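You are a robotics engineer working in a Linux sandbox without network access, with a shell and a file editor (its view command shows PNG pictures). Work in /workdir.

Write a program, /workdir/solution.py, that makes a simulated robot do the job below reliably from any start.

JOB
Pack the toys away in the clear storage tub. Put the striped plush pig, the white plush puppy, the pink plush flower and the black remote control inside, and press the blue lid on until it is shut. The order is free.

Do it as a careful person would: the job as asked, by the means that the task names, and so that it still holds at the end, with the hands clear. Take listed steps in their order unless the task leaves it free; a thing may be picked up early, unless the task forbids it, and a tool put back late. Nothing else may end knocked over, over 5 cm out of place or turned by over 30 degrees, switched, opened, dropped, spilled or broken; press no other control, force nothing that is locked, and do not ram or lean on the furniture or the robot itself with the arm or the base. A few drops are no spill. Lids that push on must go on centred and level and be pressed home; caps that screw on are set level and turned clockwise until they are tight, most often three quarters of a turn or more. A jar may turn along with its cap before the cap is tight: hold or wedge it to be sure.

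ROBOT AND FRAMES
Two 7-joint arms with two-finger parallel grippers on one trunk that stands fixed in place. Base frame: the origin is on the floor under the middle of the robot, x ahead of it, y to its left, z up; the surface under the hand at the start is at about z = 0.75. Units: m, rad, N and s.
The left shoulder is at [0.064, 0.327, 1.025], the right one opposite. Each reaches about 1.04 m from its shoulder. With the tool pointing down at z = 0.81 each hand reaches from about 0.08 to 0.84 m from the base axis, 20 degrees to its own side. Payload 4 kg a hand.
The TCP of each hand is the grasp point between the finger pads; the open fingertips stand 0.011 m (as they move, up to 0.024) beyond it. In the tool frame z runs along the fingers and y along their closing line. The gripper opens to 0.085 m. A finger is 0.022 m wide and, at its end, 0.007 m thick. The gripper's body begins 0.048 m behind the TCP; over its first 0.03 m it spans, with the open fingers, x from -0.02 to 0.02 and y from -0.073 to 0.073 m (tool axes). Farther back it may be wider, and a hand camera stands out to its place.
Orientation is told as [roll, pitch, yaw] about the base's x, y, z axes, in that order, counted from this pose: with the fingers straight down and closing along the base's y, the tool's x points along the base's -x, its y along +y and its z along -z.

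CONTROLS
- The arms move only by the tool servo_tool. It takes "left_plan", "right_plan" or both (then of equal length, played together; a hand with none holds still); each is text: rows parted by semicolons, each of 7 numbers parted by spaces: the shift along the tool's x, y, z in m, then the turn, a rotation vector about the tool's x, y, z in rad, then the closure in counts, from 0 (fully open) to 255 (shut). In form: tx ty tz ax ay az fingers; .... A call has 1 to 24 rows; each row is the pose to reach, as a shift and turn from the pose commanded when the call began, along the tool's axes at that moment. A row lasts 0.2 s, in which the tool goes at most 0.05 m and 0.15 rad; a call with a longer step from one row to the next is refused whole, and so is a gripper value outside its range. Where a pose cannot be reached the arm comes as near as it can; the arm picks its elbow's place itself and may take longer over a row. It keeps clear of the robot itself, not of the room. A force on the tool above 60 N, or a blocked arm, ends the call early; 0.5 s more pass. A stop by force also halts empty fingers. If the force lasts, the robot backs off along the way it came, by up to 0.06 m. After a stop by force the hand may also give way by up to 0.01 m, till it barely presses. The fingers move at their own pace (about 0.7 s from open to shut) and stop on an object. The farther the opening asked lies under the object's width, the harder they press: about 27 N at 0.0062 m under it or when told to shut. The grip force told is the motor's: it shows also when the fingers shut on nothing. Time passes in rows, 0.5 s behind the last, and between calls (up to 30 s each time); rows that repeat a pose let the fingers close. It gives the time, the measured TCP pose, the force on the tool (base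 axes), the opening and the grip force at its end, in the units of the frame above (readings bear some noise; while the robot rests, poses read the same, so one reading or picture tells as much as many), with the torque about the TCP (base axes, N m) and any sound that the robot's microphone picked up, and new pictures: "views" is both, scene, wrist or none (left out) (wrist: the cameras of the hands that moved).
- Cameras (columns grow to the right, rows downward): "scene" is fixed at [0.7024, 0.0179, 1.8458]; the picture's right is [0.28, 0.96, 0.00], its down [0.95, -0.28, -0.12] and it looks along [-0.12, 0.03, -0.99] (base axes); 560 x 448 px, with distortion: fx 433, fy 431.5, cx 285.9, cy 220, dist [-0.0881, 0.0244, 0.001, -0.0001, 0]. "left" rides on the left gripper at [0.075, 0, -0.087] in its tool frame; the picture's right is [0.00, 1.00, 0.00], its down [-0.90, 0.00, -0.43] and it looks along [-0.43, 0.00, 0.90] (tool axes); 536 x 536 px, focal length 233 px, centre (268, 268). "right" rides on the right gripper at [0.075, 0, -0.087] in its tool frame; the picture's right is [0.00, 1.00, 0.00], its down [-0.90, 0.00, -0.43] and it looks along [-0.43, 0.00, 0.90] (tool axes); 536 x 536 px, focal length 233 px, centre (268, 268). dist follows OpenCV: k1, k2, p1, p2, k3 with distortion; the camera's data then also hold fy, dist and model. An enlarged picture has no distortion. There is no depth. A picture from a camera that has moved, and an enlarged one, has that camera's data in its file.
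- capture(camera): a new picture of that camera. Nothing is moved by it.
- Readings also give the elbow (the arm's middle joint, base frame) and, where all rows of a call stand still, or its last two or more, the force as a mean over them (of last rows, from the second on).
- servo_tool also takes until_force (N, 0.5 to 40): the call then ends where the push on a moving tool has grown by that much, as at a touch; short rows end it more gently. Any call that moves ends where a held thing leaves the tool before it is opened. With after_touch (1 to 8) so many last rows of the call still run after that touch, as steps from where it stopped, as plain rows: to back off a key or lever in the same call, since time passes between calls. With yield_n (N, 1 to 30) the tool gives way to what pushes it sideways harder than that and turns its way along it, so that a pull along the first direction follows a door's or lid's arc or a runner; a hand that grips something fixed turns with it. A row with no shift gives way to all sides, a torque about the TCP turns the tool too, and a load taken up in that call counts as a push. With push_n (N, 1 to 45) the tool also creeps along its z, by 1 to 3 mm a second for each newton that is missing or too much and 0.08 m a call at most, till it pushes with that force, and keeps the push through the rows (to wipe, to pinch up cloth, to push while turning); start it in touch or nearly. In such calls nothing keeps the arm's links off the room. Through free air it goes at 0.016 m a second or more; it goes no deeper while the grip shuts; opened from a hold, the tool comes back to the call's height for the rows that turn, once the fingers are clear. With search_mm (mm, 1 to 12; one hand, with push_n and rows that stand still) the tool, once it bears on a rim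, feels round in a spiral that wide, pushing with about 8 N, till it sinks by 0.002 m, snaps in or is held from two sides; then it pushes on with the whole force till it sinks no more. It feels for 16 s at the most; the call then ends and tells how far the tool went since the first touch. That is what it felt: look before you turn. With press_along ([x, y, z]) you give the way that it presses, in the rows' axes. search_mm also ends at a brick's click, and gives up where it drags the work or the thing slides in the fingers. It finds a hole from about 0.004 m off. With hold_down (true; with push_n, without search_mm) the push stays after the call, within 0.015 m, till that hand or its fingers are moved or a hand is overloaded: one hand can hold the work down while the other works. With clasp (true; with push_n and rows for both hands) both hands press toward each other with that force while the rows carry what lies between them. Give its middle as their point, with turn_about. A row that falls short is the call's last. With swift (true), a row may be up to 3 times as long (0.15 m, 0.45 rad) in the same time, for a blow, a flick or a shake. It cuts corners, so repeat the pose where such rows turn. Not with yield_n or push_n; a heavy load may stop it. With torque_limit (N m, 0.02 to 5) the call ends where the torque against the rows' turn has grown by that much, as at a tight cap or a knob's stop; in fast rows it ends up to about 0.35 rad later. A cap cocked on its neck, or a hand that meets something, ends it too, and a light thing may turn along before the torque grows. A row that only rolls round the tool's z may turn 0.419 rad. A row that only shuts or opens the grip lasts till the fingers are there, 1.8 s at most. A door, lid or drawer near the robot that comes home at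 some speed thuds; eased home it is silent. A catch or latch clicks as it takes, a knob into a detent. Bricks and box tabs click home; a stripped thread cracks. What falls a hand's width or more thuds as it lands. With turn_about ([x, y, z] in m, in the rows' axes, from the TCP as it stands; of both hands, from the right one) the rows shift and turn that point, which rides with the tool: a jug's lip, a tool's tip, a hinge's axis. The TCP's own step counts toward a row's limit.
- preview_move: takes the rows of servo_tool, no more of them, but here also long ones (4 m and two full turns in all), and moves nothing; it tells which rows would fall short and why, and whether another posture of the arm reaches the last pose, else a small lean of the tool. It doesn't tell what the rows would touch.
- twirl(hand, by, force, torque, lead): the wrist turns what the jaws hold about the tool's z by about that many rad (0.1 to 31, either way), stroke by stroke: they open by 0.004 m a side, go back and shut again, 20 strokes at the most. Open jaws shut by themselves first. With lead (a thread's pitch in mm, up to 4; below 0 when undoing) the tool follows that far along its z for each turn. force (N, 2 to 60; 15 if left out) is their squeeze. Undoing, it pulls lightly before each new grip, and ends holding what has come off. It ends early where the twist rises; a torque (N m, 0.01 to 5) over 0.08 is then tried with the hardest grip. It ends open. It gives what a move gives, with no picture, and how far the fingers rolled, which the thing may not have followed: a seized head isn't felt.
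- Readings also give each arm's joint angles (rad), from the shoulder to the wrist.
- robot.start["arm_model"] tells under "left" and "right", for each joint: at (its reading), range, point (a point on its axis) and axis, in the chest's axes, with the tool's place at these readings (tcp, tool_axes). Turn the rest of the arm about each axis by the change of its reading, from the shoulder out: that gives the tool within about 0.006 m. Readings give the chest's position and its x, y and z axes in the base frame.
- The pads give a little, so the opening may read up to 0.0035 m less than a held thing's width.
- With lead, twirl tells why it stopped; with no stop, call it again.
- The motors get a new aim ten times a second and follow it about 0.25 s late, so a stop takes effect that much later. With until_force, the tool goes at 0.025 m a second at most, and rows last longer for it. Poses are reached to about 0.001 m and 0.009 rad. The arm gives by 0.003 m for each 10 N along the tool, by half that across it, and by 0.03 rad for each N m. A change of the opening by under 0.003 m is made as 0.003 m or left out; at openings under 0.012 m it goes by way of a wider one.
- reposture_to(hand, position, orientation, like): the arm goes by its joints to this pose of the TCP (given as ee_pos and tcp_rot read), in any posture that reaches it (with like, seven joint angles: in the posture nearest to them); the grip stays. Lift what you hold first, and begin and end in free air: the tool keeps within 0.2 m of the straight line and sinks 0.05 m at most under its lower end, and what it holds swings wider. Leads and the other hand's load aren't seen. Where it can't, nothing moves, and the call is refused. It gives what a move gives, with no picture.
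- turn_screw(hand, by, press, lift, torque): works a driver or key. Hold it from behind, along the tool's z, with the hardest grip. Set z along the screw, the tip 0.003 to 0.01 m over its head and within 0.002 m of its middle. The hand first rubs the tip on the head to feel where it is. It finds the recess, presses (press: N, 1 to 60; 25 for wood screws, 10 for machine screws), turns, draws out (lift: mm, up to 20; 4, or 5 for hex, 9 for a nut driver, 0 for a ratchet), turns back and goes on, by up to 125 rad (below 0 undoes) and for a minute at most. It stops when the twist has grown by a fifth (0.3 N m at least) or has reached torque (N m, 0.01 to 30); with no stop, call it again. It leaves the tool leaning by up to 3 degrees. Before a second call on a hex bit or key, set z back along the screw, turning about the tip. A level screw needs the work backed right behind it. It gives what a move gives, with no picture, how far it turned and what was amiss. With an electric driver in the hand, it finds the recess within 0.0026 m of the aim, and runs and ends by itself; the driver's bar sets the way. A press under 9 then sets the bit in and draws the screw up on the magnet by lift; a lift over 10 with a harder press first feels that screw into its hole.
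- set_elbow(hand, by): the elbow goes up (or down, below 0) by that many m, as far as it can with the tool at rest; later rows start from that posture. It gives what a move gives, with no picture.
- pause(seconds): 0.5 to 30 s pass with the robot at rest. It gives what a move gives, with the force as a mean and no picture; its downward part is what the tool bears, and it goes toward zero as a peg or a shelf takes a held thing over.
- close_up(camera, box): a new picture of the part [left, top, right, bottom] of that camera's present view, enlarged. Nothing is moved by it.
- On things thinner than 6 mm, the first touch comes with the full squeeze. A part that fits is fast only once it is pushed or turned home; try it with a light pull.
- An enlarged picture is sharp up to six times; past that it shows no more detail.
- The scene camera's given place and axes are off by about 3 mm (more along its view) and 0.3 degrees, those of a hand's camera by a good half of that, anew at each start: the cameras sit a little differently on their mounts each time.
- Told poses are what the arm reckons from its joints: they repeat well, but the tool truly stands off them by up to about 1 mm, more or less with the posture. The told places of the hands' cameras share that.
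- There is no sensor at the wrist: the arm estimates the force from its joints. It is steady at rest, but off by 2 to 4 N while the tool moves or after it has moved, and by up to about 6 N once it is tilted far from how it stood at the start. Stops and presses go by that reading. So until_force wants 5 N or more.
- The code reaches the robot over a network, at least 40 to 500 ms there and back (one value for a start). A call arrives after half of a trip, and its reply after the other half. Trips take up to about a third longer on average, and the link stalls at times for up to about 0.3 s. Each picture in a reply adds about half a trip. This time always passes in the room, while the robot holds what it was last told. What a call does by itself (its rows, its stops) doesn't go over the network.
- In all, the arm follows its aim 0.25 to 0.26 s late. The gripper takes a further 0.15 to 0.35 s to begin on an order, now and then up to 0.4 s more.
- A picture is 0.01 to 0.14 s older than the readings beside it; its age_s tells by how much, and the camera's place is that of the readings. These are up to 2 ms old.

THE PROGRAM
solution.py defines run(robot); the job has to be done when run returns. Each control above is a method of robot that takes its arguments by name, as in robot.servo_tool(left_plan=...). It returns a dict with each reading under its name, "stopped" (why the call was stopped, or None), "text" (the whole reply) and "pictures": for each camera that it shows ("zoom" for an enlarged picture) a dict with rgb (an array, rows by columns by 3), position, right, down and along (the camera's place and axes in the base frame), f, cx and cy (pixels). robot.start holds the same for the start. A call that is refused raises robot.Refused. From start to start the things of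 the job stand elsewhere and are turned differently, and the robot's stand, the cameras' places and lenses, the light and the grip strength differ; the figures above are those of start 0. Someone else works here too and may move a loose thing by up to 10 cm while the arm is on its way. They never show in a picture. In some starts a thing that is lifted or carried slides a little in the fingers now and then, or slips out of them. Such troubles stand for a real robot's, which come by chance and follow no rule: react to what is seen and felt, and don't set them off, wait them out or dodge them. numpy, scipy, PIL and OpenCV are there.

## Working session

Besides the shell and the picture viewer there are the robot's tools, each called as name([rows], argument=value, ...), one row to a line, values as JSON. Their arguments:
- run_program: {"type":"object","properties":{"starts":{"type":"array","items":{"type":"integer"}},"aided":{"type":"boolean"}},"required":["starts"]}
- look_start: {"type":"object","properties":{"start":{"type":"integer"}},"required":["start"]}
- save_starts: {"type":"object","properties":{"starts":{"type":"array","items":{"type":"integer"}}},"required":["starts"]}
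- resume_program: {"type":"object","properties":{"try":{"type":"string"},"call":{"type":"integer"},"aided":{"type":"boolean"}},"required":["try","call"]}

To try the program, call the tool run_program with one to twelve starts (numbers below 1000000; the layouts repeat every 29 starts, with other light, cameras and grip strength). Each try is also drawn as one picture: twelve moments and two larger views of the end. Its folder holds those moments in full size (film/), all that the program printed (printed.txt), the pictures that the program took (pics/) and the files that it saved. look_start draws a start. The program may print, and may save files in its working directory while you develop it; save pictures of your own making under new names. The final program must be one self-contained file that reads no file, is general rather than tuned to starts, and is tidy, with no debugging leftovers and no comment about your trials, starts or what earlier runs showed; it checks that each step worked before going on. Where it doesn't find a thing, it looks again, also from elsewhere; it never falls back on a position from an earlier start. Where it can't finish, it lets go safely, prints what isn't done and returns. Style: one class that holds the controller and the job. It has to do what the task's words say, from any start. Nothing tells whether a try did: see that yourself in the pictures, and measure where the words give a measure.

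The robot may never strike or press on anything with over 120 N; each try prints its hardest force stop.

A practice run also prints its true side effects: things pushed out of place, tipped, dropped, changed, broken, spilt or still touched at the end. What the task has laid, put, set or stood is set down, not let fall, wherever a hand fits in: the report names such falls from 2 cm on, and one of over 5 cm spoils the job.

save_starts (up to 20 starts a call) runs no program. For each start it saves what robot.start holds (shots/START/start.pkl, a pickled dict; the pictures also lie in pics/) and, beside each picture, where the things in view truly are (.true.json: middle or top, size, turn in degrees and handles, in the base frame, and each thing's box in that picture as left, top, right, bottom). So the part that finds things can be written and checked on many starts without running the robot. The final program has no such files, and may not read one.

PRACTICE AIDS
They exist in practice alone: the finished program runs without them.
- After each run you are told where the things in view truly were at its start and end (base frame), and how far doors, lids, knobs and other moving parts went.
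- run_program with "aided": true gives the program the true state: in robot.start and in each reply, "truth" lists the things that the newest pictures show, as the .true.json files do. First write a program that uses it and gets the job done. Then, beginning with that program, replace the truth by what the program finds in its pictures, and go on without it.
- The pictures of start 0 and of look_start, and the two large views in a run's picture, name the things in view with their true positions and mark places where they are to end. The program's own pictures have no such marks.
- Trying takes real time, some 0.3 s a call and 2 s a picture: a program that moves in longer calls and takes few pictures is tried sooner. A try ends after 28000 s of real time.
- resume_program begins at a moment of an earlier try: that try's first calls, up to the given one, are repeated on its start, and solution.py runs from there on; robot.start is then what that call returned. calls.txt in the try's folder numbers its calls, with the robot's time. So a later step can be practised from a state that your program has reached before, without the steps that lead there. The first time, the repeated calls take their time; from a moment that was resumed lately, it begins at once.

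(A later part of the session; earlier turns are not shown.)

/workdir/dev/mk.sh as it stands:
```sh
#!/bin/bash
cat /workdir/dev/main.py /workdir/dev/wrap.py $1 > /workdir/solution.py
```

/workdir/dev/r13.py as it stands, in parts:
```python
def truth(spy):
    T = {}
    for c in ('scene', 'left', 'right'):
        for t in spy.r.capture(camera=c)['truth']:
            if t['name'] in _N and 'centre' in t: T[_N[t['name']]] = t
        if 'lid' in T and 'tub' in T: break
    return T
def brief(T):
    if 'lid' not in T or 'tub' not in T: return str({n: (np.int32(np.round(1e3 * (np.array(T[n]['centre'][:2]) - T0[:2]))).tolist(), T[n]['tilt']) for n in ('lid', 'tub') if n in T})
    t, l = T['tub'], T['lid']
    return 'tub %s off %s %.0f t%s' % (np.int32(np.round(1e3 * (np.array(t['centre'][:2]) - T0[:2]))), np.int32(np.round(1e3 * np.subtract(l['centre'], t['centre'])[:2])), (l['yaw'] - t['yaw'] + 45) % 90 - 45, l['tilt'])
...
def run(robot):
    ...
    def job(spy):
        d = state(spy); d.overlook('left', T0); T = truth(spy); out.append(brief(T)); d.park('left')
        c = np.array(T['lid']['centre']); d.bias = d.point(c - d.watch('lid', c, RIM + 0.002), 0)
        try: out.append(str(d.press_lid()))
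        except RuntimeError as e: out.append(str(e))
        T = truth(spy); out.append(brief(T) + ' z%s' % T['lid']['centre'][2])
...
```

```bash
cd /workdir && python3 - <<'EOF'
s = open('/workdir/dev/r13.py').read()
s = s.replace("""        try: out.append""", """        if norm(T0[:2] - [0.583, 0.371]) < 0.04: d.places['tub'] = np.array([0.583, 0.371, 1.309])
        feel = d.feel_slope
        def b(lid):
            out.append(brief(truth(spy))); r = feel(lid); out.append('slope %s' % np.round(1e3 * r[:2])); return r
        d.feel_slope = b
        try: out.append""")
open('/workdir/dev/r13.py', 'w').write(s)
EOF
dev/mk.sh /workdir/dev/r13.py
```

```text
(no output)
```

resume_program(try="104_start21", call=134, aided=true)

```text
start 21: the program ran to its end; ended at 286 s after 21 calls; force stops 0; side effects: none; picture: runs/109_start21/film.png
truly, at the start (base frame, m): remote control middle [0.397, -0.082, 0.761], turned -81.0 degrees; storage tub top [0.729, 0.352, 0.753], turned 59.0 degrees; striped plush pig middle [0.5, -0.154, 0.776]; storage tub middle [0.729, 0.352, 0.802], turned 59.0 degrees; plush puppy middle [0.84, 0.031, 0.768]; plush flower middle [0.692, -0.099, 0.768]; drive stick middle [0.408, -0.125, 0.787], turned to -0.0 degrees (shut 0.0, open 25.0); light button middle [0.373, -0.049, 0.764], slid to -0.0 (shut 0.0, open 0.003)
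truly, at the end (base frame, m): remote control middle [0.706, 0.31, 0.764], turned -34.0 degrees; striped plush pig middle [0.688, 0.321, 0.802]; storage tub middle [0.73, 0.353, 0.802], turned 60.0 degrees; tub lid middle [0.73, 0.353, 0.854], turned -119.0 degrees; front wheels middle [0.95, 0.446, 0.781], turned to 6.0 degrees (shut 0.0, open 360.0); battery cover middle [0.95, 0.494, 0.794], turned -90.0 degrees; radio car middle [0.95, 0.498, 0.773], turned -90.0 degrees; rear wheels middle [0.95, 0.549, 0.788], turned to 0.0 degrees (shut 0.0, open 360.0); artificial plant middle [0.683, 0.034, 0.781], turned -129.0 degrees; test button middle [0.7, 0.77, 0.77], slid to -0.0 (shut 0.0, open 0.003); battery tester middle [0.74, 0.77, 0.765], turned -90.0 degrees
truly, parts that move: drive stick turns from 0 (shut) to 25 (open) degrees: -0 at the start, -0 to -0 on the way, -0 at the end; light button slides from 0 (shut) to 3 (open) mm: -0 at the start, -0 to -0 on the way, -0 at the end; front wheels turns from 0 (shut) to 360 (open) degrees: 6 at the start, 6 to 6 on the way, 6 at the end; rear wheels turns from 0 (shut) to 360 (open) degrees: 0 at the start, 0 to 0 on the way, 0 at the end; test button slides from 0 (shut) to 3 (open) mm: -0 at the start, -0 to -0 on the way, -0 at the end
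picks 0 surveys 0 stowlooks 0 drags 0 pushes 0 presses 1 takes 0 stick 0 refused 0 lost 0 short 0 | 
tub [0 0] off [0 0] 3 t0 | True | tub [0 0] off [0 0] 1 t0 z0.854
```

resume_program(try="077_start26", call=128, aided=true)

```text
start 26: the program ran to its end; ended at 350 s after 51 calls; force stops 0; side effects: none; picture: runs/110_start26/film.png
truly, at the start (base frame, m): remote control middle [0.366, 0.233, 0.761], turned 80.0 degrees; storage tub top [0.583, 0.371, 0.753], turned 75.0 degrees; striped plush pig middle [0.4, -0.104, 0.776]; storage tub middle [0.583, 0.371, 0.802], turned 75.0 degrees; plush puppy middle [0.74, 0.081, 0.768]; plush flower middle [0.592, -0.049, 0.768]; drive stick middle [0.37, 0.277, 0.787], turned to -0.0 degrees (shut 0.0, open 25.0); artificial plant middle [0.583, 0.084, 0.781], turned -129.0 degrees
truly, at the end (base frame, m): remote control middle [0.567, 0.329, 0.764], turned 160.0 degrees; storage tub middle [0.58, 0.376, 0.802], turned 74.0 degrees; plush puppy middle [0.605, 0.388, 0.81]; plush flower middle [0.586, 0.398, 0.77]; tub lid middle [0.583, 0.372, 0.854], turned -105.0 degrees; front wheels middle [0.85, 0.496, 0.781], turned to 6.0 degrees (shut 0.0, open 360.0); battery cover middle [0.85, 0.544, 0.794], turned -90.0 degrees; radio car middle [0.85, 0.548, 0.773], turned -90.0 degrees; artificial plant middle [0.583, 0.084, 0.781], turned -129.0 degrees; rear wheels middle [0.85, 0.6, 0.788], turned to 0.0 degrees (shut 0.0, open 360.0)
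truly, parts that move: drive stick turns from 0 (shut) to 25 (open) degrees: -0 at the start, -0 to 0.1 on the way, 0 at the end; front wheels turns from 0 (shut) to 360 (open) degrees: 6 at the start, 6 to 6 on the way, 6 at the end; rear wheels turns from 0 (shut) to 360 (open) degrees: 0 at the start, 0 to 0 on the way, 0 at the end; clear pencil case lid turns from 0 (shut) to 115 (open) degrees: -0 at the start, -0 to -0 on the way, -0 at the end; blue pencil case lid turns from 0 (shut) to 115 (open) degrees: -0 at the start, -0 to -0 on the way, -0 at the end; test button slides from 0 (shut) to 3 (open) mm: -0 at the start, -0 to -0 on the way, -0 at the end; pink box lid turns from 0 (shut) to 115 (open) degrees: -0 at the start, -0 to -0 on the way, -0 at the end
picks 0 surveys 0 stowlooks 0 drags 0 pushes 0 presses 2 takes 0 stick 0 refused 0 lost 0 short 0 | 
tub [0 0] off [ 3 -6] 1 t2 | tub [0 0] off [ 3 -6] 1 t2 | slope [-8. 21.] | True | tub [0 0] off [ 3 -4] 1 t0 z0.854
```

resume_program(try="077_start26", call=171, aided=true)

```text
start 26: the program ran to its end; ended at 537 s after 111 calls; force stops 0; side effects: none; picture: runs/111_start26/film.png
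truly, at the start (base frame, m): remote control middle [0.366, 0.233, 0.761], turned 80.0 degrees; storage tub top [0.583, 0.371, 0.753], turned 75.0 degrees; striped plush pig middle [0.4, -0.104, 0.776]; storage tub middle [0.583, 0.371, 0.802], turned 75.0 degrees; plush puppy middle [0.74, 0.081, 0.768]; plush flower middle [0.592, -0.049, 0.768]; drive stick middle [0.37, 0.277, 0.787], turned to -0.0 degrees (shut 0.0, open 25.0); artificial plant middle [0.583, 0.084, 0.781], turned -129.0 degrees
truly, at the end (base frame, m): remote control middle [0.595, 0.342, 0.764], turned 158.0 degrees; storage tub middle [0.609, 0.391, 0.802], turned 74.0 degrees; plush puppy middle [0.638, 0.408, 0.806]; plush flower middle [0.613, 0.419, 0.77]; tub lid middle [0.61, 0.387, 0.854], turned -106.0 degrees; front wheels middle [0.85, 0.496, 0.781], turned to 6.0 degrees (shut 0.0, open 360.0); battery cover middle [0.85, 0.544, 0.794], turned -90.0 degrees; radio car middle [0.85, 0.548, 0.773], turned -90.0 degrees; rear wheels middle [0.85, 0.6, 0.788], turned to 0.0 degrees (shut 0.0, open 360.0); artificial plant middle [0.583, 0.084, 0.781], turned -129.0 degrees; test button middle [0.6, 0.82, 0.77], slid to -0.0 (shut 0.0, open 0.003); battery tester middle [0.64, 0.82, 0.765], turned -90.0 degrees
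truly, parts that move: drive stick turns from 0 (shut) to 25 (open) degrees: -0 at the start, -0.1 to 0.1 on the way, 0 at the end; front wheels turns from 0 (shut) to 360 (open) degrees: 6 at the start, 6 to 6 on the way, 6 at the end; rear wheels turns from 0 (shut) to 360 (open) degrees: 0 at the start, 0 to 0 on the way, 0 at the end; test button slides from 0 (shut) to 3 (open) mm: -0 at the start, -0 to -0 on the way, -0 at the end
picks 0 surveys 0 stowlooks 0 drags 0 pushes 0 presses 4 takes 0 stick 0 refused 0 lost 0 short 0 | 
tub [0 0] off [-19 -27] 2 t2 | tub [0 0] off [-22 -22] 2 t2 | slope [27. 16.] | tub [1 0] off [ -7 -17] 2 t2 | slope [16. 27.] | tub [3 1] off [-1 -8] 1 t2 | slope [ 5. 20.] | True | tub [4 1] off [ 1 -4] 0 t0 z0.854
```

```bash
cd /workdir && cp dev/main.py dev/main_v8.py && cp dev/main.py solution.py && python3 -m pyflakes solution.py 2>&1 | head; awk 'length > 119' solution.py | wc -l; sed -n '/    def laid_lid/,/    # The job/p' solution.py; sed -n '/    def spot/,/    def change/p' solution.py
```

```text
python3.13: No module named pyflakes
0
    def laid_lid(self):
        """Where the lid lies on the rim, by the scene camera or else the left hand's; None if it isn't there."""
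        self.park('left')
        tub, z = self.places['tub'], RIM + 0.002
        found = [self.watch('lid', tub, z)]
        if found[0] is None:
            self.overlook('left', tub)
            _, found = self.examine('left', 'lid', tub, z=z)
        return found[0] if found and self.in_tub(found[0], -0.03) else None

    def feel_slope(self, lid):
        """The slope of the lid's top. One that has missed its seat hangs low where it stands out over the rim."""
        slope = np.zeros(3)
        for angle in self.bearing('left', lid) + np.radians([45, 135, 225, 315]):
            height = self.touch_lid('left', lid + 0.05 * self.toward(angle), LID_SEATED, 0, 0.1)
            slope += (height or LID_SEATED) * self.toward(angle) / 0.1
            self.shift('left', 0.02 * UP)
        return slope

    def press_lid(self):
        """Slides the lid into its seat under a light touch and presses it home; False if it isn't on the tub."""
        self.park('right')
        for attempt in range(7):
            tub, lid = self.places['tub'], self.laid_lid()
            if lid is None:
                return False
            way, turn = self.point(tub - lid, 0), self.wrap(tub[2] - lid[2], np.pi / 2)
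            self.overlook('left', lid)
            # The tub may have been nudged unseen under the lid, so later attempts go by feel.
            slope = self.feel_slope(lid) if attempt else np.zeros(3)
            if norm(slope) > 0.008:
                uphill = slope / norm(slope)
                way = max(way @ uphill, 0.02) * uphill
            if self.touch_lid('left', lid, LID_SEATED, -turn / 2, 0.1):
                if not self.snapped:
                    self.shift('left', -0.003 * UP)
                    self.shift('left', way, turn * UP, step=0.003)
                for force in (15, 22, 28):
                    self.bear('left', force)
            self.shift('left', 0.06 * UP)
            if self.snapped:
                return True
        raise RuntimeError('the lid did not snap home')

    def close_tub(self):
        self.gauge_tub()
        self.find_edges()
        for _ in range(5):
            if self.take_lid(self.bring_lid_to_edge(self.plan_lid() - self.places['tub'][2])):
                rim = self.watch('tub', self.places['tub'], RIM)
                self.places['tub'] = self.places['tub'] if rim is None else rim
                heading = self.plan_lid()
                if self.carry_lid(heading) and self.lay_lid(heading):
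                    self.slide_lid()
                if self.press_lid():
                    return
        raise RuntimeError('the lid could not be laid on the tub')

    # The job
    def spot(self, picture, name, near=None, z=None, strict=False):
        """Likely places of a thing in a picture, best first; toys in the tub don't count."""
        z = z or LOOKS[name][0]
        reach = 0.3 if name in OUTLINES else 0.22
        area = () if near is None else ((near[:2] - reach, near[:2] + reach), 0.002)
        looks = {name: 1}
        if name == 'remote':
            looks['glaring remote'] = 0.8
            if name in self.slipped:
                looks['fallen remote'] = 0.5
        found = [(trust * score, place) for look, trust in looks.items()
                 for score, place in self.candidates(picture, look, z, *area)]
        if name in OUTLINES:
            found = [self.trace(picture, name, place, z) for _, place in found[:3]]
        found = [item for item in found if self.possible(name, item[1])]
        places = []
        for score, place in sorted(found, key=lambda item: -item[0]):
            doubtful = strict or near is not None and norm(place[:2] - near[:2]) > 0.02
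            if score > SURE[name] * (1 if doubtful else 0.5):
                if all(norm(place[:2] - better[:2]) > 0.008 for better in places):
                    places.append(place)
        return places

    def possible(self, name, place):
        """No other thing stands at the place; a toy that has been moved has changed the table or fallen back."""
        if name in OUTLINES:
            return name == 'lid' or 'lid' not in self.places or norm(place[:2] - self.places['lid'][:2]) > 0.1
        for other, known in self.places.items():
            if other == 'tub':
                if self.in_tub(place, 0.03 if name in self.packed - self.slipped else -0.02):
                    return False
            elif other != name and norm(place[:2] - known[:2]) < 0.045:
                return False
        if name in self.slipped and norm(place[:2] - self.last_grasp[0][:2]) < 0.045:
            return True
        return name not in self.packed | self.slipped or self.change(place) > 0.08

    def change(self, place):
```

run_program(starts=[49,50,51,52,53,54,55,56,57,78,79,80])

```text
start 49: the program ran to its end; ended at 296 s after 143 calls; force stops 0; side effects: none; picture: runs/112_start49/film.png
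truly, at the start (base frame, m): remote control middle [0.316, 0.259, 0.761], turned 29.0 degrees; storage tub top [0.657, 0.36, 0.753], turned -124.0 degrees; striped plush pig middle [0.45, -0.154, 0.776]; storage tub middle [0.657, 0.36, 0.802], turned -124.0 degrees; plush puppy middle [0.79, 0.031, 0.768]; plush flower middle [0.642, -0.099, 0.768]; drive stick middle [0.353, 0.284, 0.787], turned to -0.0 degrees (shut 0.0, open 25.0); light button middle [0.294, 0.225, 0.764], slid to -0.0 (shut 0.0, open 0.003); artificial plant middle [0.633, 0.034, 0.781], turned -129.0 degrees
truly, at the end (base frame, m): remote control middle [0.629, 0.325, 0.764], turned -39.0 degrees; storage tub top [0.658, 0.36, 0.753], turned -124.0 degrees; striped plush pig middle [0.609, 0.338, 0.802]; storage tub middle [0.658, 0.36, 0.802], turned -124.0 degrees; plush puppy middle [0.677, 0.363, 0.801]; plush flower middle [0.67, 0.381, 0.77]
truly, parts that move: drive stick turns from 0 (shut) to 25 (open) degrees: -0 at the start, -0.2 to 0.1 on the way, 0 at the end; light button slides from 0 (shut) to 3 (open) mm: -0 at the start, -0 to -0 on the way, -0 at the end; front wheels turns from 0 (shut) to 360 (open) degrees: 6 at the start, 6 to 6 on the way, 6 at the end; rear wheels turns from 0 (shut) to 360 (open) degrees: 0 at the start, 0 to 0 on the way, 0 at the end; clear pencil case lid turns from 0 (shut) to 115 (open) degrees: -0 at the start, -0 to -0 on the way, -0 at the end; blue pencil case lid turns from 0 (shut) to 115 (open) degrees: -0 at the start, -0 to -0 on the way, -0 at the end; car power switch slides from 0 (shut) to 6 (open) mm: 0 at the start, 0 to 0 on the way, 0 at the end; green box lid turns from 0 (shut) to 115 (open) degrees: -0 at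 the start, -0 to -0 on the way, -0 at the end
The toys are in the tub and the lid is shut.

start 50: the program ran to its end; ended at 345 s after 152 calls; force stops 0; side effects: none; picture: runs/112_start50/film.png
truly, at the start (base frame, m): remote control middle [0.397, -0.082, 0.761], turned -81.0 degrees; storage tub top [0.729, 0.352, 0.753], turned 59.0 degrees; striped plush pig middle [0.5, -0.154, 0.776]; storage tub middle [0.729, 0.352, 0.802], turned 59.0 degrees; plush puppy middle [0.84, 0.031, 0.768]; plush flower middle [0.692, -0.099, 0.768]; drive stick middle [0.408, -0.125, 0.787], turned to -0.0 degrees (shut 0.0, open 25.0); light button middle [0.373, -0.049, 0.764], slid to -0.0 (shut 0.0, open 0.003); artificial plant middle [0.683, 0.034, 0.781], turned -129.0 degrees
truly, at the end (base frame, m): remote control middle [0.7, 0.312, 0.764], turned -34.0 degrees; storage tub top [0.73, 0.353, 0.753], turned 59.0 degrees; striped plush pig middle [0.68, 0.324, 0.802]; storage tub middle [0.73, 0.353, 0.802], turned 59.0 degrees; plush puppy middle [0.748, 0.35, 0.801]; plush flower middle [0.741, 0.374, 0.77]
truly, parts that move: drive stick turns from 0 (shut) to 25 (open) degrees: -0 at the start, -0.3 to 0.1 on the way, -0 at the end; light button slides from 0 (shut) to 3 (open) mm: -0 at the start, -0 to -0 on the way, -0 at the end; front wheels turns from 0 (shut) to 360 (open) degrees: 6 at the start, 6 to 6 on the way, 6 at the end; rear wheels turns from 0 (shut) to 360 (open) degrees: 0 at the start, 0 to 0 on the way, 0 at the end; clear pencil case lid turns from 0 (shut) to 115 (open) degrees: -0 at the start, -0 to -0 on the way, -0 at the end; blue pencil case lid turns from 0 (shut) to 115 (open)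 degrees: -0 at the start, -0 to -0 on the way, -0 at the end; car power switch slides from 0 (shut) to 6 (open) mm: 0 at the start, 0 to 0 on the way, 0 at the end; pink box lid turns from 0 (shut) to 115 (open) degrees: -0 at the start, -0 to -0 on the way, -0 at the end
The toys are in the tub and the lid is shut.

start 51: the program ran to its end; ended at 387 s after 145 calls; force stops 0; side effects: none; picture: runs/112_start51/film.png
truly, at the start (base frame, m): remote control middle [0.544, 0.298, 0.761], turned 85.0 degrees; storage tub top [0.814, 0.373, 0.753], turned 7.0 degrees; striped plush pig middle [0.4, -0.054, 0.776]; storage tub middle [0.814, 0.373, 0.802], turned 7.0 degrees; plush puppy middle [0.74, 0.131, 0.768]; plush flower middle [0.592, 0.001, 0.768]; drive stick middle [0.544, 0.342, 0.787], turned to -0.0 degrees (shut 0.0, open 25.0); artificial plant middle [0.583, 0.134, 0.781], turned -129.0 degrees
truly, at the end (base frame, m): remote control middle [0.823, 0.326, 0.764], turned -176.0 degrees; striped plush pig middle [0.849, 0.341, 0.801]; storage tub middle [0.815, 0.373, 0.802], turned 7.0 degrees; plush puppy middle [0.824, 0.39, 0.811]; plush flower middle [0.81, 0.402, 0.77]
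truly, parts that move: drive stick turns from 0 (shut) to 25 (open) degrees: -0 at the start, -0 to 0.1 on the way, 0 at the end; front wheels turns from 0 (shut) to 360 (open) degrees: 6 at the start, 6 to 6 on the way, 6 at the end; rear wheels turns from 0 (shut) to 360 (open) degrees: 0 at the start, 0 to 0 on the way, 0 at the end; light button slides from 0 (shut) to 3 (open) mm: -0 at the start, -0 to -0 on the way, -0 at the end; car power switch slides from 0 (shut) to 6 (open) mm: 0 at the start, 0 to 0 on the way, 0 at the end; clear pencil case lid turns from 0 (shut) to 115 (open) degrees: -0 at the start, -0 to -0 on the way, -0 at the end; blue pencil case lid turns from 0 (shut) to 115 (open) degrees: -0 at the start, -0 to -0 on the way, -0 at the end; pink box lid turns from 0 (shut) to 115 (open) degrees: -0 at the start, -0 to -0 on the way, -0 at the end
The toys are in the tub and the lid is shut.

start 52: the program ran to its end; ended at 414 s after 183 calls; force stops 0; side effects: none; picture: runs/112_start52/film.png
truly, at the start (base frame, m): remote control middle [0.369, 0.283, 0.761], turned -25.0 degrees; storage tub top [0.609, 0.375, 0.753], turned -163.0 degrees; striped plush pig middle [0.45, -0.054, 0.776]; storage tub middle [0.609, 0.375, 0.802], turned -163.0 degrees; plush puppy middle [0.79, 0.131, 0.768]; plush flower middle [0.642, 0.001, 0.768]; drive stick middle [0.41, 0.268, 0.787], turned to -0.0 degrees (shut 0.0, open 25.0); light button middle [0.329, 0.282, 0.764], slid to -0.0 (shut 0.0, open 0.003); artificial plant middle [0.633, 0.134, 0.781], turned -129.0 degrees
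truly, at the end (base frame, m): remote control middle [0.621, 0.333, 0.764], turned 13.0 degrees; striped plush pig middle [0.611, 0.325, 0.802]; storage tub middle [0.619, 0.381, 0.802], turned -162.0 degrees; plush puppy middle [0.633, 0.394, 0.799]; plush flower middle [0.607, 0.401, 0.77]
truly, parts that move: drive stick turns from 0 (shut) to 25 (open) degrees: -0 at the start, -0.5 to 0.2 on the way, -0.1 at the end; light button slides from 0 (shut) to 3 (open) mm: -0 at the start, -0 to -0 on the way, -0 at the end; front wheels turns from 0 (shut) to 360 (open) degrees: 6 at the start, 6 to 6 on the way, 6 at the end; rear wheels turns from 0 (shut) to 360 (open) degrees: 0 at the start, 0 to 0 on the way, 0 at the end; clear pencil case lid turns from 0 (shut) to 115 (open) degrees: -0 at the start, -0 to -0 on the way, -0 at the end; blue pencil case lid turns from 0 (shut) to 115 (open) degrees: -0 at the start, -0 to -0 on the way, -0 at the end; pink box lid turns from 0 (shut) to 115 (open) degrees: -0 at the start, -0 to -0 on the way, -0 at the end
The toys are in the tub and the lid is shut.

start 53: the program ran to its end; ended at 367 s after 155 calls; force stops 0; side effects: none; picture: runs/112_start53/film.png
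truly, at the start (base frame, m): remote control middle [0.288, 0.283, 0.761], turned 98.0 degrees; storage tub top [0.71, 0.384, 0.753], turned -107.0 degrees; striped plush pig middle [0.45, -0.104, 0.776]; storage tub middle [0.71, 0.384, 0.802], turned -107.0 degrees; plush puppy middle [0.79, 0.081, 0.768]; plush flower middle [0.642, -0.049, 0.768]; drive stick middle [0.278, 0.326, 0.787], turned to -0.0 degrees (shut 0.0, open 25.0); light button middle [0.311, 0.25, 0.764], slid to -0.0 (shut 0.0, open 0.003); artificial plant middle [0.633, 0.084, 0.781], turned -129.0 degrees
truly, at the end (base frame, m): remote control middle [0.696, 0.338, 0.764], turned 159.0 degrees; storage tub top [0.712, 0.384, 0.753], turned -107.0 degrees; striped plush pig middle [0.735, 0.347, 0.801]; storage tub middle [0.712, 0.384, 0.802], turned -107.0 degrees; plush puppy middle [0.73, 0.4, 0.81]; plush flower middle [0.716, 0.408, 0.77]
truly, parts that move: drive stick turns from 0 (shut) to 25 (open) degrees: -0 at the start, -0.2 to 0.1 on the way, 0.1 at the end; light button slides from 0 (shut) to 3 (open) mm: -0 at the start, -0 to -0 on the way, -0 at the end; front wheels turns from 0 (shut) to 360 (open) degrees: 6 at the start, 6 to 6 on the way, 6 at the end; rear wheels turns from 0 (shut) to 360 (open) degrees: 0 at the start, 0 to 0 on the way, 0 at the end; car power switch slides from 0 (shut) to 6 (open) mm: 0 at the start, 0 to 0 on the way, 0 at the end; clear pencil case lid turns from 0 (shut) to 115 (open) degrees: -0 at the start, -0 to -0 on the way, -0 at the end; blue pencil case lid turns from 0 (shut) to 115 (open) degrees: -0 at the start, -0 to -0 on the way, -0 at the end; pink box lid turns from 0 (shut) to 115 (open) degrees: -0 at the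 start, -0 to -0 on the way, -0 at the end
The toys are in the tub and the lid is shut.

start 54: the program ran to its end; ended at 305 s after 143 calls; force stops 0; side effects: none; picture: runs/112_start54/film.png
truly, at the start (base frame, m): remote control middle [0.291, -0.014, 0.761], turned 154.0 degrees; storage tub top [0.555, 0.261, 0.753], turned -96.0 degrees; striped plush pig middle [0.45, -0.154, 0.776]; storage tub middle [0.555, 0.261, 0.802], turned -96.0 degrees; plush puppy middle [0.79, 0.031, 0.768]; plush flower middle [0.642, -0.099, 0.768]; drive stick middle [0.25, 0.002, 0.787], turned to -0.0 degrees (shut 0.0, open 25.0); light button middle [0.331, -0.013, 0.764], slid to -0.0 (shut 0.0, open 0.003)
truly, at the end (base frame, m): remote control middle [0.55, 0.212, 0.764], turned 172.0 degrees; striped plush pig middle [0.6, 0.237, 0.796]; storage tub middle [0.556, 0.261, 0.802], turned -96.0 degrees; plush puppy middle [0.579, 0.28, 0.812]; plush flower middle [0.557, 0.29, 0.77]
truly, parts that move: drive stick turns from 0 (shut) to 25 (open) degrees: -0 at the start, -0 to -0 on the way, -0 at the end; light button slides from 0 (shut) to 3 (open) mm: -0 at the start, -0 to -0 on the way, -0 at the end; front wheels turns from 0 (shut) to 360 (open) degrees: 6 at the start, 6 to 6 on the way, 6 at the end; clear pencil case lid turns from 0 (shut) to 115 (open) degrees: -0 at the start, -0 to -0 on the way, -0 at the end; blue pencil case lid turns from 0 (shut) to 115 (open) degrees: -0 at the start, -0 to -0 on the way, -0 at the end; rear wheels turns from 0 (shut) to 360 (open) degrees: 0 at the start, 0 to 0 on the way, 0 at the end; pink box lid turns from 0 (shut) to 115 (open) degrees: -0 at the start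, -0 to -0 on the way, -0 at the end
The toys are in the tub and the lid is shut.

start 55: the program ran to its end; ended at 301 s after 143 calls; force stops 0; side effects: none; picture: runs/112_start55/film.png
truly, at the start (base frame, m): remote control middle [0.366, 0.233, 0.761], turned 80.0 degrees; storage tub top [0.583, 0.371, 0.753], turned 75.0 degrees; striped plush pig middle [0.4, -0.104, 0.776]; storage tub middle [0.583, 0.371, 0.802], turned 75.0 degrees; plush puppy middle [0.74, 0.081, 0.768]; plush flower middle [0.592, -0.049, 0.768]; drive stick middle [0.37, 0.277, 0.787], turned to -0.0 degrees (shut 0.0, open 25.0)
truly, at the end (base frame, m): remote control middle [0.57, 0.324, 0.764], turned 164.0 degrees; striped plush pig middle [0.629, 0.341, 0.794]; storage tub middle [0.584, 0.371, 0.802], turned 75.0 degrees; plush puppy middle [0.621, 0.389, 0.81]; plush flower middle [0.588, 0.398, 0.77]
truly, parts that move: drive stick turns from 0 (shut) to 25 (open) degrees: -0 at the start, -0 to 0.1 on the way, -0 at the end; light button slides from 0 (shut) to 3 (open) mm: -0 at the start, -0 to -0 on the way, -0 at the end; front wheels turns from 0 (shut) to 360 (open) degrees: 6 at the start, 6 to 6 on the way, 6 at the end; rear wheels turns from 0 (shut) to 360 (open) degrees: 0 at the start, 0 to 0 on the way, 0 at the end; clear pencil case lid turns from 0 (shut) to 115 (open) degrees: -0 at the start, -0 to -0 on the way, -0 at the end; blue pencil case lid turns from 0 (shut) to 115 (open) degrees: -0 at the start, -0 to -0 on the way, -0 at the end; pink box lid turns from 0 (shut) to 115 (open) degrees: -0 at the start, -0 to -0 on the way, -0 at the end
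The toys are in the tub and the lid is shut.

start 56: the program ran to its end; ended at 321 s after 158 calls; force stops 0; side effects: none; picture: runs/112_start56/film.png
truly, at the start (base frame, m): remote control middle [0.349, 0.313, 0.761], turned -61.0 degrees; storage tub top [0.689, 0.328, 0.753], turned 40.0 degrees; striped plush pig middle [0.45, -0.154, 0.776]; storage tub middle [0.689, 0.328, 0.802], turned 40.0 degrees; plush puppy middle [0.79, 0.031, 0.768]; plush flower middle [0.642, -0.099, 0.768]; drive stick middle [0.374, 0.276, 0.787], turned to -0.0 degrees (shut 0.0, open 25.0); light button middle [0.315, 0.335, 0.764], slid to -0.0 (shut 0.0, open 0.003); artificial plant middle [0.633, 0.034, 0.781], turned -129.0 degrees
truly, at the end (base frame, m): remote control middle [0.719, 0.29, 0.764], turned 36.0 degrees; storage tub top [0.69, 0.328, 0.753], turned 40.0 degrees; striped plush pig middle [0.702, 0.276, 0.802]; storage tub middle [0.69, 0.328, 0.802], turned 40.0 degrees; plush puppy middle [0.691, 0.346, 0.801]; plush flower middle [0.672, 0.345, 0.77]
truly, parts that move: drive stick turns from 0 (shut) to 25 (open) degrees: -0 at the start, -0.1 to -0 on the way, 0 at the end; light button slides from 0 (shut) to 3 (open) mm: -0 at the start, -0 to -0 on the way, -0 at the end; front wheels turns from 0 (shut) to 360 (open) degrees: 6 at the start, 6 to 6 on the way, 6 at the end; rear wheels turns from 0 (shut) to 360 (open) degrees: 0 at the start, 0 to 0 on the way, 0 at the end; clear pencil case lid turns from 0 (shut) to 115 (open) degrees: -0 at the start, -0 to -0 on the way, -0 at the end; blue pencil case lid turns from 0 (shut) to 115 (open) degrees: -0 at the start, -0 to -0 on the way, -0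 at the end; pink box lid turns from 0 (shut) to 115 (open) degrees: -0 at the start, -0 to -0 on the way, -0 at the end
The toys are in the tub and the lid is shut.

start 57: the program ran to its end; ended at 311 s after 145 calls; force stops 0; side effects: none; picture: runs/112_start57/film.png
truly, at the start (base frame, m): remote control middle [0.359, 0.1, 0.761], turned 168.0 degrees; storage tub top [0.745, 0.463, 0.753], turned -124.0 degrees; striped plush pig middle [0.5, -0.104, 0.776]; storage tub middle [0.745, 0.463, 0.802], turned -124.0 degrees; plush puppy middle [0.84, 0.081, 0.768]; plush flower middle [0.692, -0.049, 0.768]; drive stick middle [0.315, 0.106, 0.787], turned to -0.0 degrees (shut 0.0, open 25.0)
truly, at the end (base frame, m): remote control middle [0.717, 0.425, 0.764], turned 139.0 degrees; striped plush pig middle [0.749, 0.41, 0.802]; storage tub middle [0.745, 0.463, 0.802], turned -124.0 degrees; plush puppy middle [0.763, 0.466, 0.809]; plush flower middle [0.763, 0.486, 0.77]
truly, parts that move: drive stick turns from 0 (shut) to 25 (open) degrees: -0 at the start, -0 to 0.1 on the way, 0 at the end; front wheels turns from 0 (shut) to 360 (open) degrees: 6 at the start, 6 to 6 on the way, 6 at the end; rear wheels turns from 0 (shut) to 360 (open) degrees: 0 at the start, 0 to 0 on the way, 0 at the end; light button slides from 0 (shut) to 3 (open) mm: -0 at the start, -0 to -0 on the way, -0 at the end; clear pencil case lid turns from 0 (shut) to 115 (open) degrees: -0 at the start, -0 to -0 on the way, -0 at the end; blue pencil case lid turns from 0 (shut) to 115 (open) degrees: -0 at the start, -0 to -0 on the way, -0 at the end; car power switch slides from 0 (shut) to 6 (open) mm: 0 at the start, 0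 to 0 on the way, 0 at the end; green box lid turns from 0 (shut) to 115 (open) degrees: -0 at the start, -0 to -0 on the way, -0 at the end
The toys are in the tub and the lid is shut.

start 78: the program ran to its end; ended at 329 s after 152 calls; force stops 0; side effects: none; picture: runs/112_start78/film.png
truly, at the start (base frame, m): remote control middle [0.316, 0.259, 0.761], turned 29.0 degrees; storage tub top [0.657, 0.36, 0.753], turned -124.0 degrees; striped plush pig middle [0.45, -0.154, 0.776]; storage tub middle [0.657, 0.36, 0.802], turned -124.0 degrees; plush puppy middle [0.79, 0.031, 0.768]; plush flower middle [0.642, -0.099, 0.768]; drive stick middle [0.353, 0.284, 0.787], turned to -0.0 degrees (shut 0.0, open 25.0); artificial plant middle [0.633, 0.034, 0.781], turned -129.0 degrees; light button middle [0.294, 0.225, 0.764], slid to -0.0 (shut 0.0, open 0.003)
truly, at the end (base frame, m): remote control middle [0.628, 0.325, 0.764], turned -38.0 degrees; striped plush pig middle [0.609, 0.332, 0.802]; storage tub middle [0.658, 0.36, 0.802], turned -124.0 degrees; plush puppy middle [0.677, 0.357, 0.8]; plush flower middle [0.67, 0.387, 0.77]
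truly, parts that move: drive stick turns from 0 (shut) to 25 (open) degrees: -0 at the start, -0.3 to -0 on the way, -0.1 at the end; light button slides from 0 (shut) to 3 (open) mm: -0 at the start, -0 to -0 on the way, -0 at the end; front wheels turns from 0 (shut) to 360 (open) degrees: 6 at the start, 6 to 6 on the way, 6 at the end; rear wheels turns from 0 (shut) to 360 (open) degrees: 0 at the start, 0 to 0 on the way, 0 at the end; clear pencil case lid turns from 0 (shut) to 115 (open) degrees: -0 at the start, -0 to -0 on the way, -0 at the end; blue pencil case lid turns from 0 (shut) to 115 (open) degrees: -0 at the start, -0 to -0 on the way, -0 at the end; car power switch slides from 0 (shut) to 6 (open) mm: 0 at the start, 0 to 0 on the way, 0 at the end; green box lid turns from 0 (shut) to 115 (open) degrees: -0 at the start, -0 to -0 on the way, -0 at the end
The toys are in the tub and the lid is shut.

start 79: the program ran to its end; ended at 306 s after 143 calls; force stops 0; side effects: none; picture: runs/112_start79/film.png
truly, at the start (base frame, m): remote control middle [0.397, -0.082, 0.761], turned -81.0 degrees; storage tub top [0.729, 0.352, 0.753], turned 59.0 degrees; striped plush pig middle [0.5, -0.154, 0.776]; storage tub middle [0.729, 0.352, 0.802], turned 59.0 degrees; plush puppy middle [0.84, 0.031, 0.768]; plush flower middle [0.692, -0.099, 0.768]; drive stick middle [0.408, -0.125, 0.787], turned to -0.0 degrees (shut 0.0, open 25.0)
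truly, at the end (base frame, m): remote control middle [0.707, 0.315, 0.764], turned -35.0 degrees; striped plush pig middle [0.684, 0.326, 0.802]; storage tub middle [0.73, 0.352, 0.802], turned 59.0 degrees; plush puppy middle [0.75, 0.356, 0.799]; plush flower middle [0.741, 0.385, 0.77]
truly, parts that move: drive stick turns from 0 (shut) to 25 (open) degrees: -0 at the start, -0 to -0 on the way, 0 at the end; front wheels turns from 0 (shut) to 360 (open) degrees: 6 at the start, 6 to 6 on the way, 6 at the end; light button slides from 0 (shut) to 3 (open) mm: -0 at the start, -0 to -0 on the way, -0 at the end; rear wheels turns from 0 (shut) to 360 (open) degrees: 0 at the start, 0 to 0 on the way, 0 at the end; car power switch slides from 0 (shut) to 6 (open) mm: 0 at the start, 0 to 0 on the way, 0 at the end; test button slides from 0 (shut) to 3 (open) mm: -0 at the start, -0 to -0 on the way, -0 at the end; clear pencil case lid turns from 0 (shut) to 115 (open) degrees: -0 at the start, -0 to -0 on the way, -0 at the end; blue pencil case lid turns from 0 (shut) to 115 (open) degrees: -0 at the start, -0 to -0 on the way, -0 at the end
The toys are in the tub and the lid is shut.

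start 80: the program ran to its end; ended at 309 s after 145 calls; force stops 0; side effects: none; picture: runs/112_start80/film.png
truly, at the start (base frame, m): remote control middle [0.544, 0.298, 0.761], turned 84.0 degrees; storage tub top [0.814, 0.373, 0.753], turned 7.0 degrees; striped plush pig middle [0.4, -0.054, 0.776]; storage tub middle [0.814, 0.373, 0.802], turned 7.0 degrees; plush puppy middle [0.74, 0.131, 0.768]; plush flower middle [0.592, 0.001, 0.768]; drive stick middle [0.544, 0.342, 0.787], turned to -0.0 degrees (shut 0.0, open 25.0); artificial plant middle [0.583, 0.134, 0.781], turned -129.0 degrees
truly, at the end (base frame, m): remote control middle [0.824, 0.324, 0.764], turned -175.0 degrees; striped plush pig middle [0.855, 0.343, 0.802]; storage tub middle [0.816, 0.373, 0.802], turned 7.0 degrees; plush puppy middle [0.827, 0.39, 0.811]; plush flower middle [0.813, 0.399, 0.77]
truly, parts that move: drive stick turns from 0 (shut) to 25 (open) degrees: -0 at the start, -0 to 0.1 on the way, 0 at the end; front wheels turns from 0 (shut) to 360 (open) degrees: 6 at the start, 6 to 6 on the way, 6 at the end; rear wheels turns from 0 (shut) to 360 (open) degrees: 0 at the start, 0 to 0 on the way, 0 at the end; light button slides from 0 (shut) to 3 (open) mm: -0 at the start, -0 to -0 on the way, -0 at the end; clear pencil case lid turns from 0 (shut) to 115 (open) degrees: -0 at the start, -0 to -0 on the way, -0 at the end; blue pencil case lid turns from 0 (shut) to 115 (open) degrees: -0 at the start, -0 to -0 on the way, -0 at the end; car power switch slides from 0 (shut) to 6 (open) mm: 0 at the start, 0 to 0 on the way, 0 at the end; pink box lid turns from 0 (shut) to 115 (open) degrees: -0 at the start,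 -0 to -0 on the way, -0 at the end
The toys are in the tub and the lid is shut.
```

```bash
cd /workdir && ls runs/112_start52 runs/112_start52/film; sed -n '1,12p' runs/112_start52/calls.txt | cut -c1-200; for s in 50 52 53 56 78; do echo "-- $s"; awk '{printf "%s", ($4=="servo_tool"?"s":$4=="reposture_to"?"R":$4=="capture"?"c":$4=="close_up"?"z":"?")}' runs/112_start$s/calls.txt; echo; done; echo "-- 49"; awk '{printf "%s", ($4=="servo_tool"?"s":$4=="reposture_to"?"R":$4=="capture"?"c":$4=="close_up"?"z":"?")}' runs/112_start49/calls.txt; cat dev/mont.py
```

```text
runs/112_start52:
calls.txt
film
film.png
pics
printed.txt
solution.py

runs/112_start52/film:
00_0s.png
01_24s.png
02_43s.png
03_72s.png
04_100s.png
05_117s.png
06_154s.png
07_186s.png
08_229s.png
09_289s.png
10_346s.png
11_414s.png
1 7.8 s reposture_to
2 16.4 s reposture_to
3 16.8 s capture
4 23.6 s reposture_to
5 23.9 s capture
6 28.2 s reposture_to
7 28.5 s close_up
8 30.0 s servo_tool
9 34.2 s reposture_to
10 34.5 s capture
11 36.9 s servo_tool
12 37.2 s capture
-- 50
RRcRcRzsRcscssRcsRcscssssRzsscssssssRcscsssRzsscssssssRcscsssRzsscssssssRcscsssRzsscsssssRcRcRzRcRcsssssssRcsssssRcRszssszsssszszszssssszsssRzRssssssssR
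-- 52
RRcRcRzsRcscssRcsRcscssssRzsscssssssRcscsssRzsscssssssRcscsssRzsscssssssRcscsssRzsscsssssRcRcRzRcRcsssssssRcsssssRcRszssszsssszszszssssszsssRzRssssssssssRzRssssssssssssssssssssssssssR
-- 53
RRcRcRzsRcscssRcscssRcscssssRzsscssssssRcscsssRzsscssssssRcscsssRzsscssssssRcscsssRzsscsssssRcRcRzRcRcsssssssRcsssssRcRszssszsssszszszssssszsssRzRssssssssR
-- 56
RRcRcRzsRcscssssRzsscssssssRcscsssRzsscssssssRcscsssRzsscssssssRcscsssRzsscsssssRcsRcscssRcRcscssRcRzRcRcsssssssRcsssssRcRszssszsssszszszssssszsssRzRssssssssR
-- 78
RRcRcRzsRcscssRcsRcscssssRzsscssssssRcscsssRzsscssssssRcscsssRzsscssssssRcscsssRzsscsssssRcRcRzRcRcsssssssRcsssssRcRszssszsssszszszssssszsssRzRssssssssR
-- 49
RRcRcRzsRcscssssRzsscssssssRcscsssRzsscssssssRcscsssRzsscssssssRcscsssRzsscsssssRcRcRzRcRcsssssssRcsssssRcRszssszsssszszszssssszsssRzRssssssssRimport sys; sys.path.insert(0,'/workdir/dev')
from common import *
out=sys.argv[1]; cols=int(sys.argv[2]); size=int(sys.argv[3]); fs=sys.argv[4:]
ims=[]
for f in fs:
    i=cv2.imread(f)[...,::-1]; k=size/max(i.shape[:2]); ims.append(cv2.resize(i,None,fx=k,fy=k,interpolation=cv2.INTER_AREA if k<1 else cv2.INTER_CUBIC))
montage(ims,cols,out,[f.split('/')[-1][:-4] for f in fs])
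```

View /workdir/runs/112_start52/film.png

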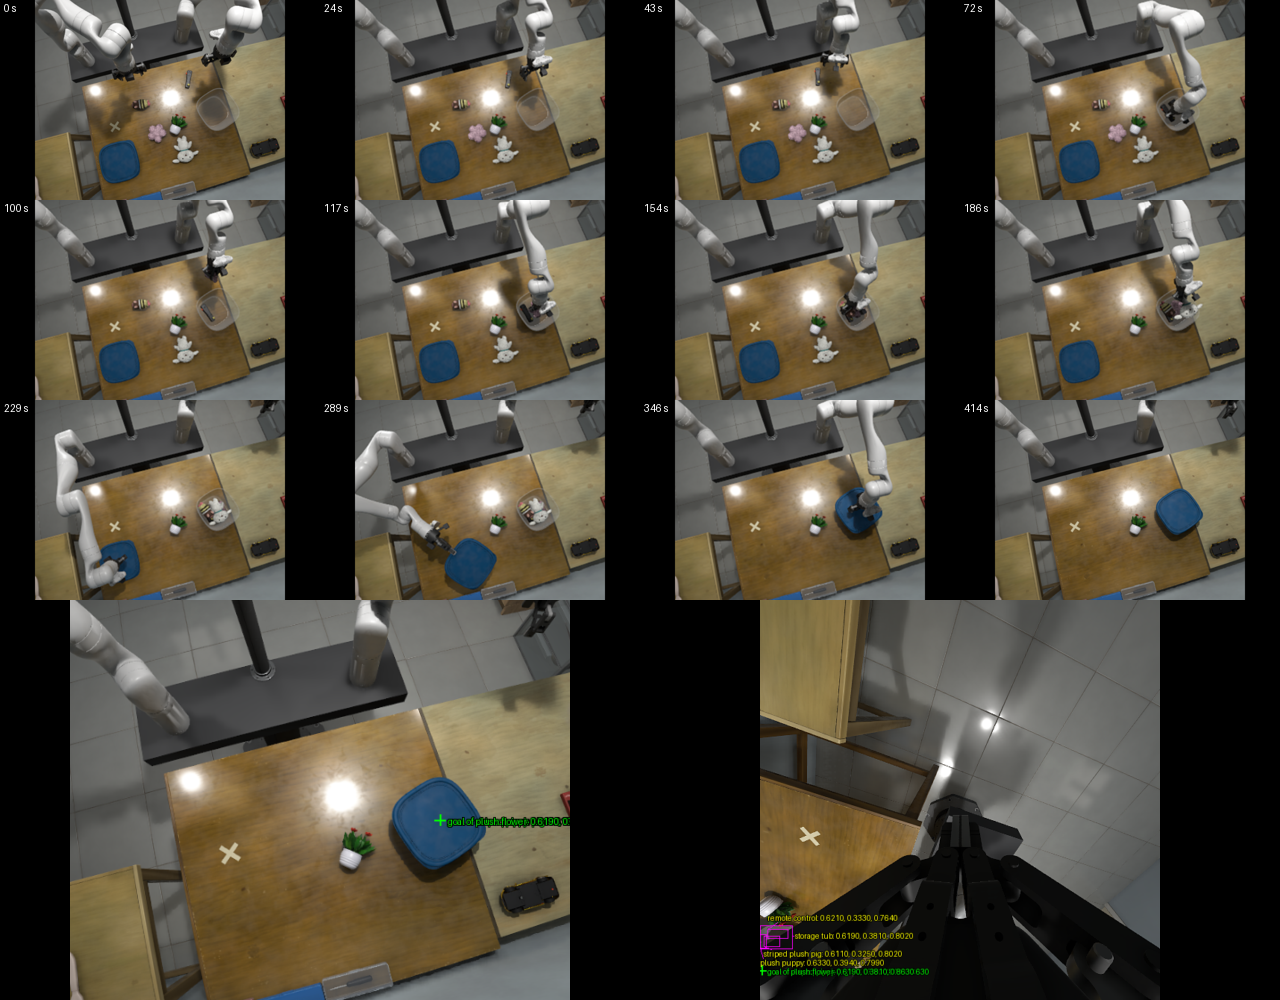

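```bash
cd /workdir && ls runs/112_start56/pics | grep png | tr '\n' ' '; python3 dev/mont.py /tmp/ends.png 4 330 $(for s in 49 50 51 52 53 54 55 56 57 78 79 80; do ls runs/112_start$s/film/11_*; done)
```

```text
000_left.png 000_right.png 000_scene.png 005_scene.png 008_left.png 010_zoom.png 014_left.png 017_left.png 025_zoom.png 028_left.png 038_left.png 041_left.png 048_zoom.png 051_left.png 062_left.png 064_left.png 070_zoom.png 074_left.png 084_left.png 086_left.png 092_zoom.png 096_left.png 104_scene.png 107_left.png 110_left.png 114_scene.png 116_left.png 118_left.png 123_left.png 125_zoom.png 128_right.png 130_right.png 140_right.png 148_right.png 152_zoom.png 156_zoom.png 162_zoom.png 164_zoom.png 166_zoom.png 172_zoom.png 178_zoom.png 
```

View /tmp/ends.png

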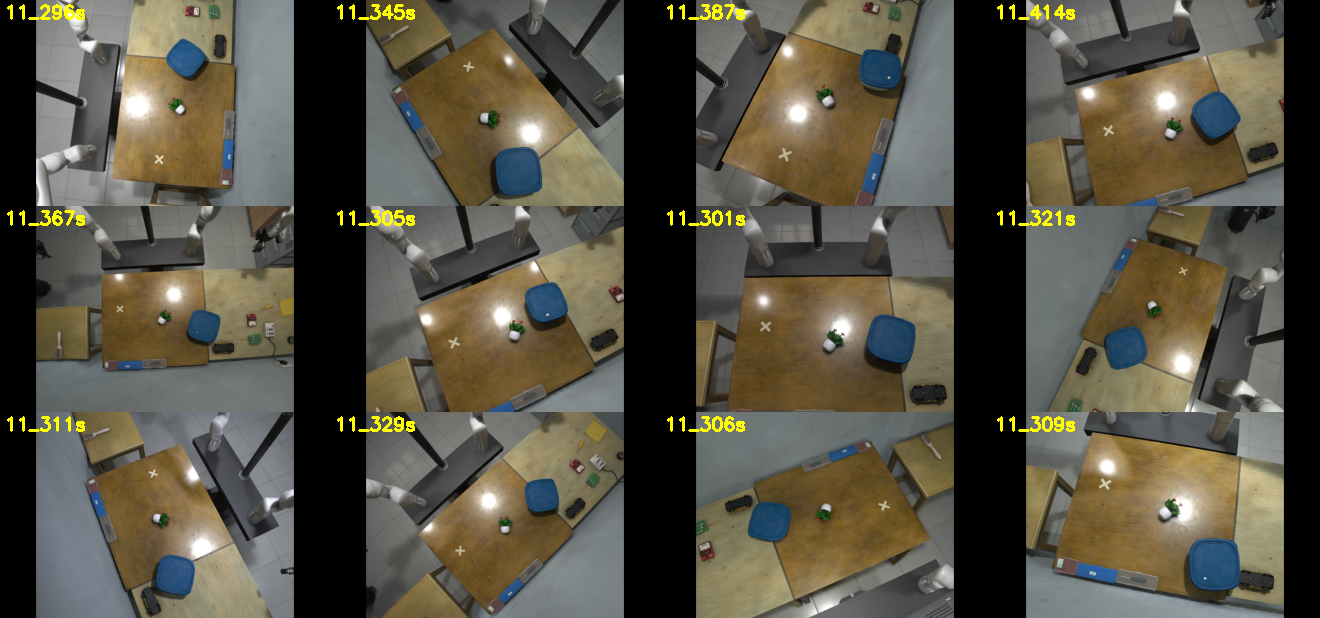

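```bash
cd /workdir && python3 dev/mont.py /tmp/a.png 4 330 $(for s in 51 53 54 80; do ls runs/112_start$s/pics/*zoom.png | tail -1; done) $(for s in 51 53 54 80; do ls runs/112_start$s/pics/*zoom.png | head -7 | tail -2 | head -1; done) runs/112_start56/pics/{005_scene,104_scene,107_left,116_left}.png
```

```text
(no output)
```

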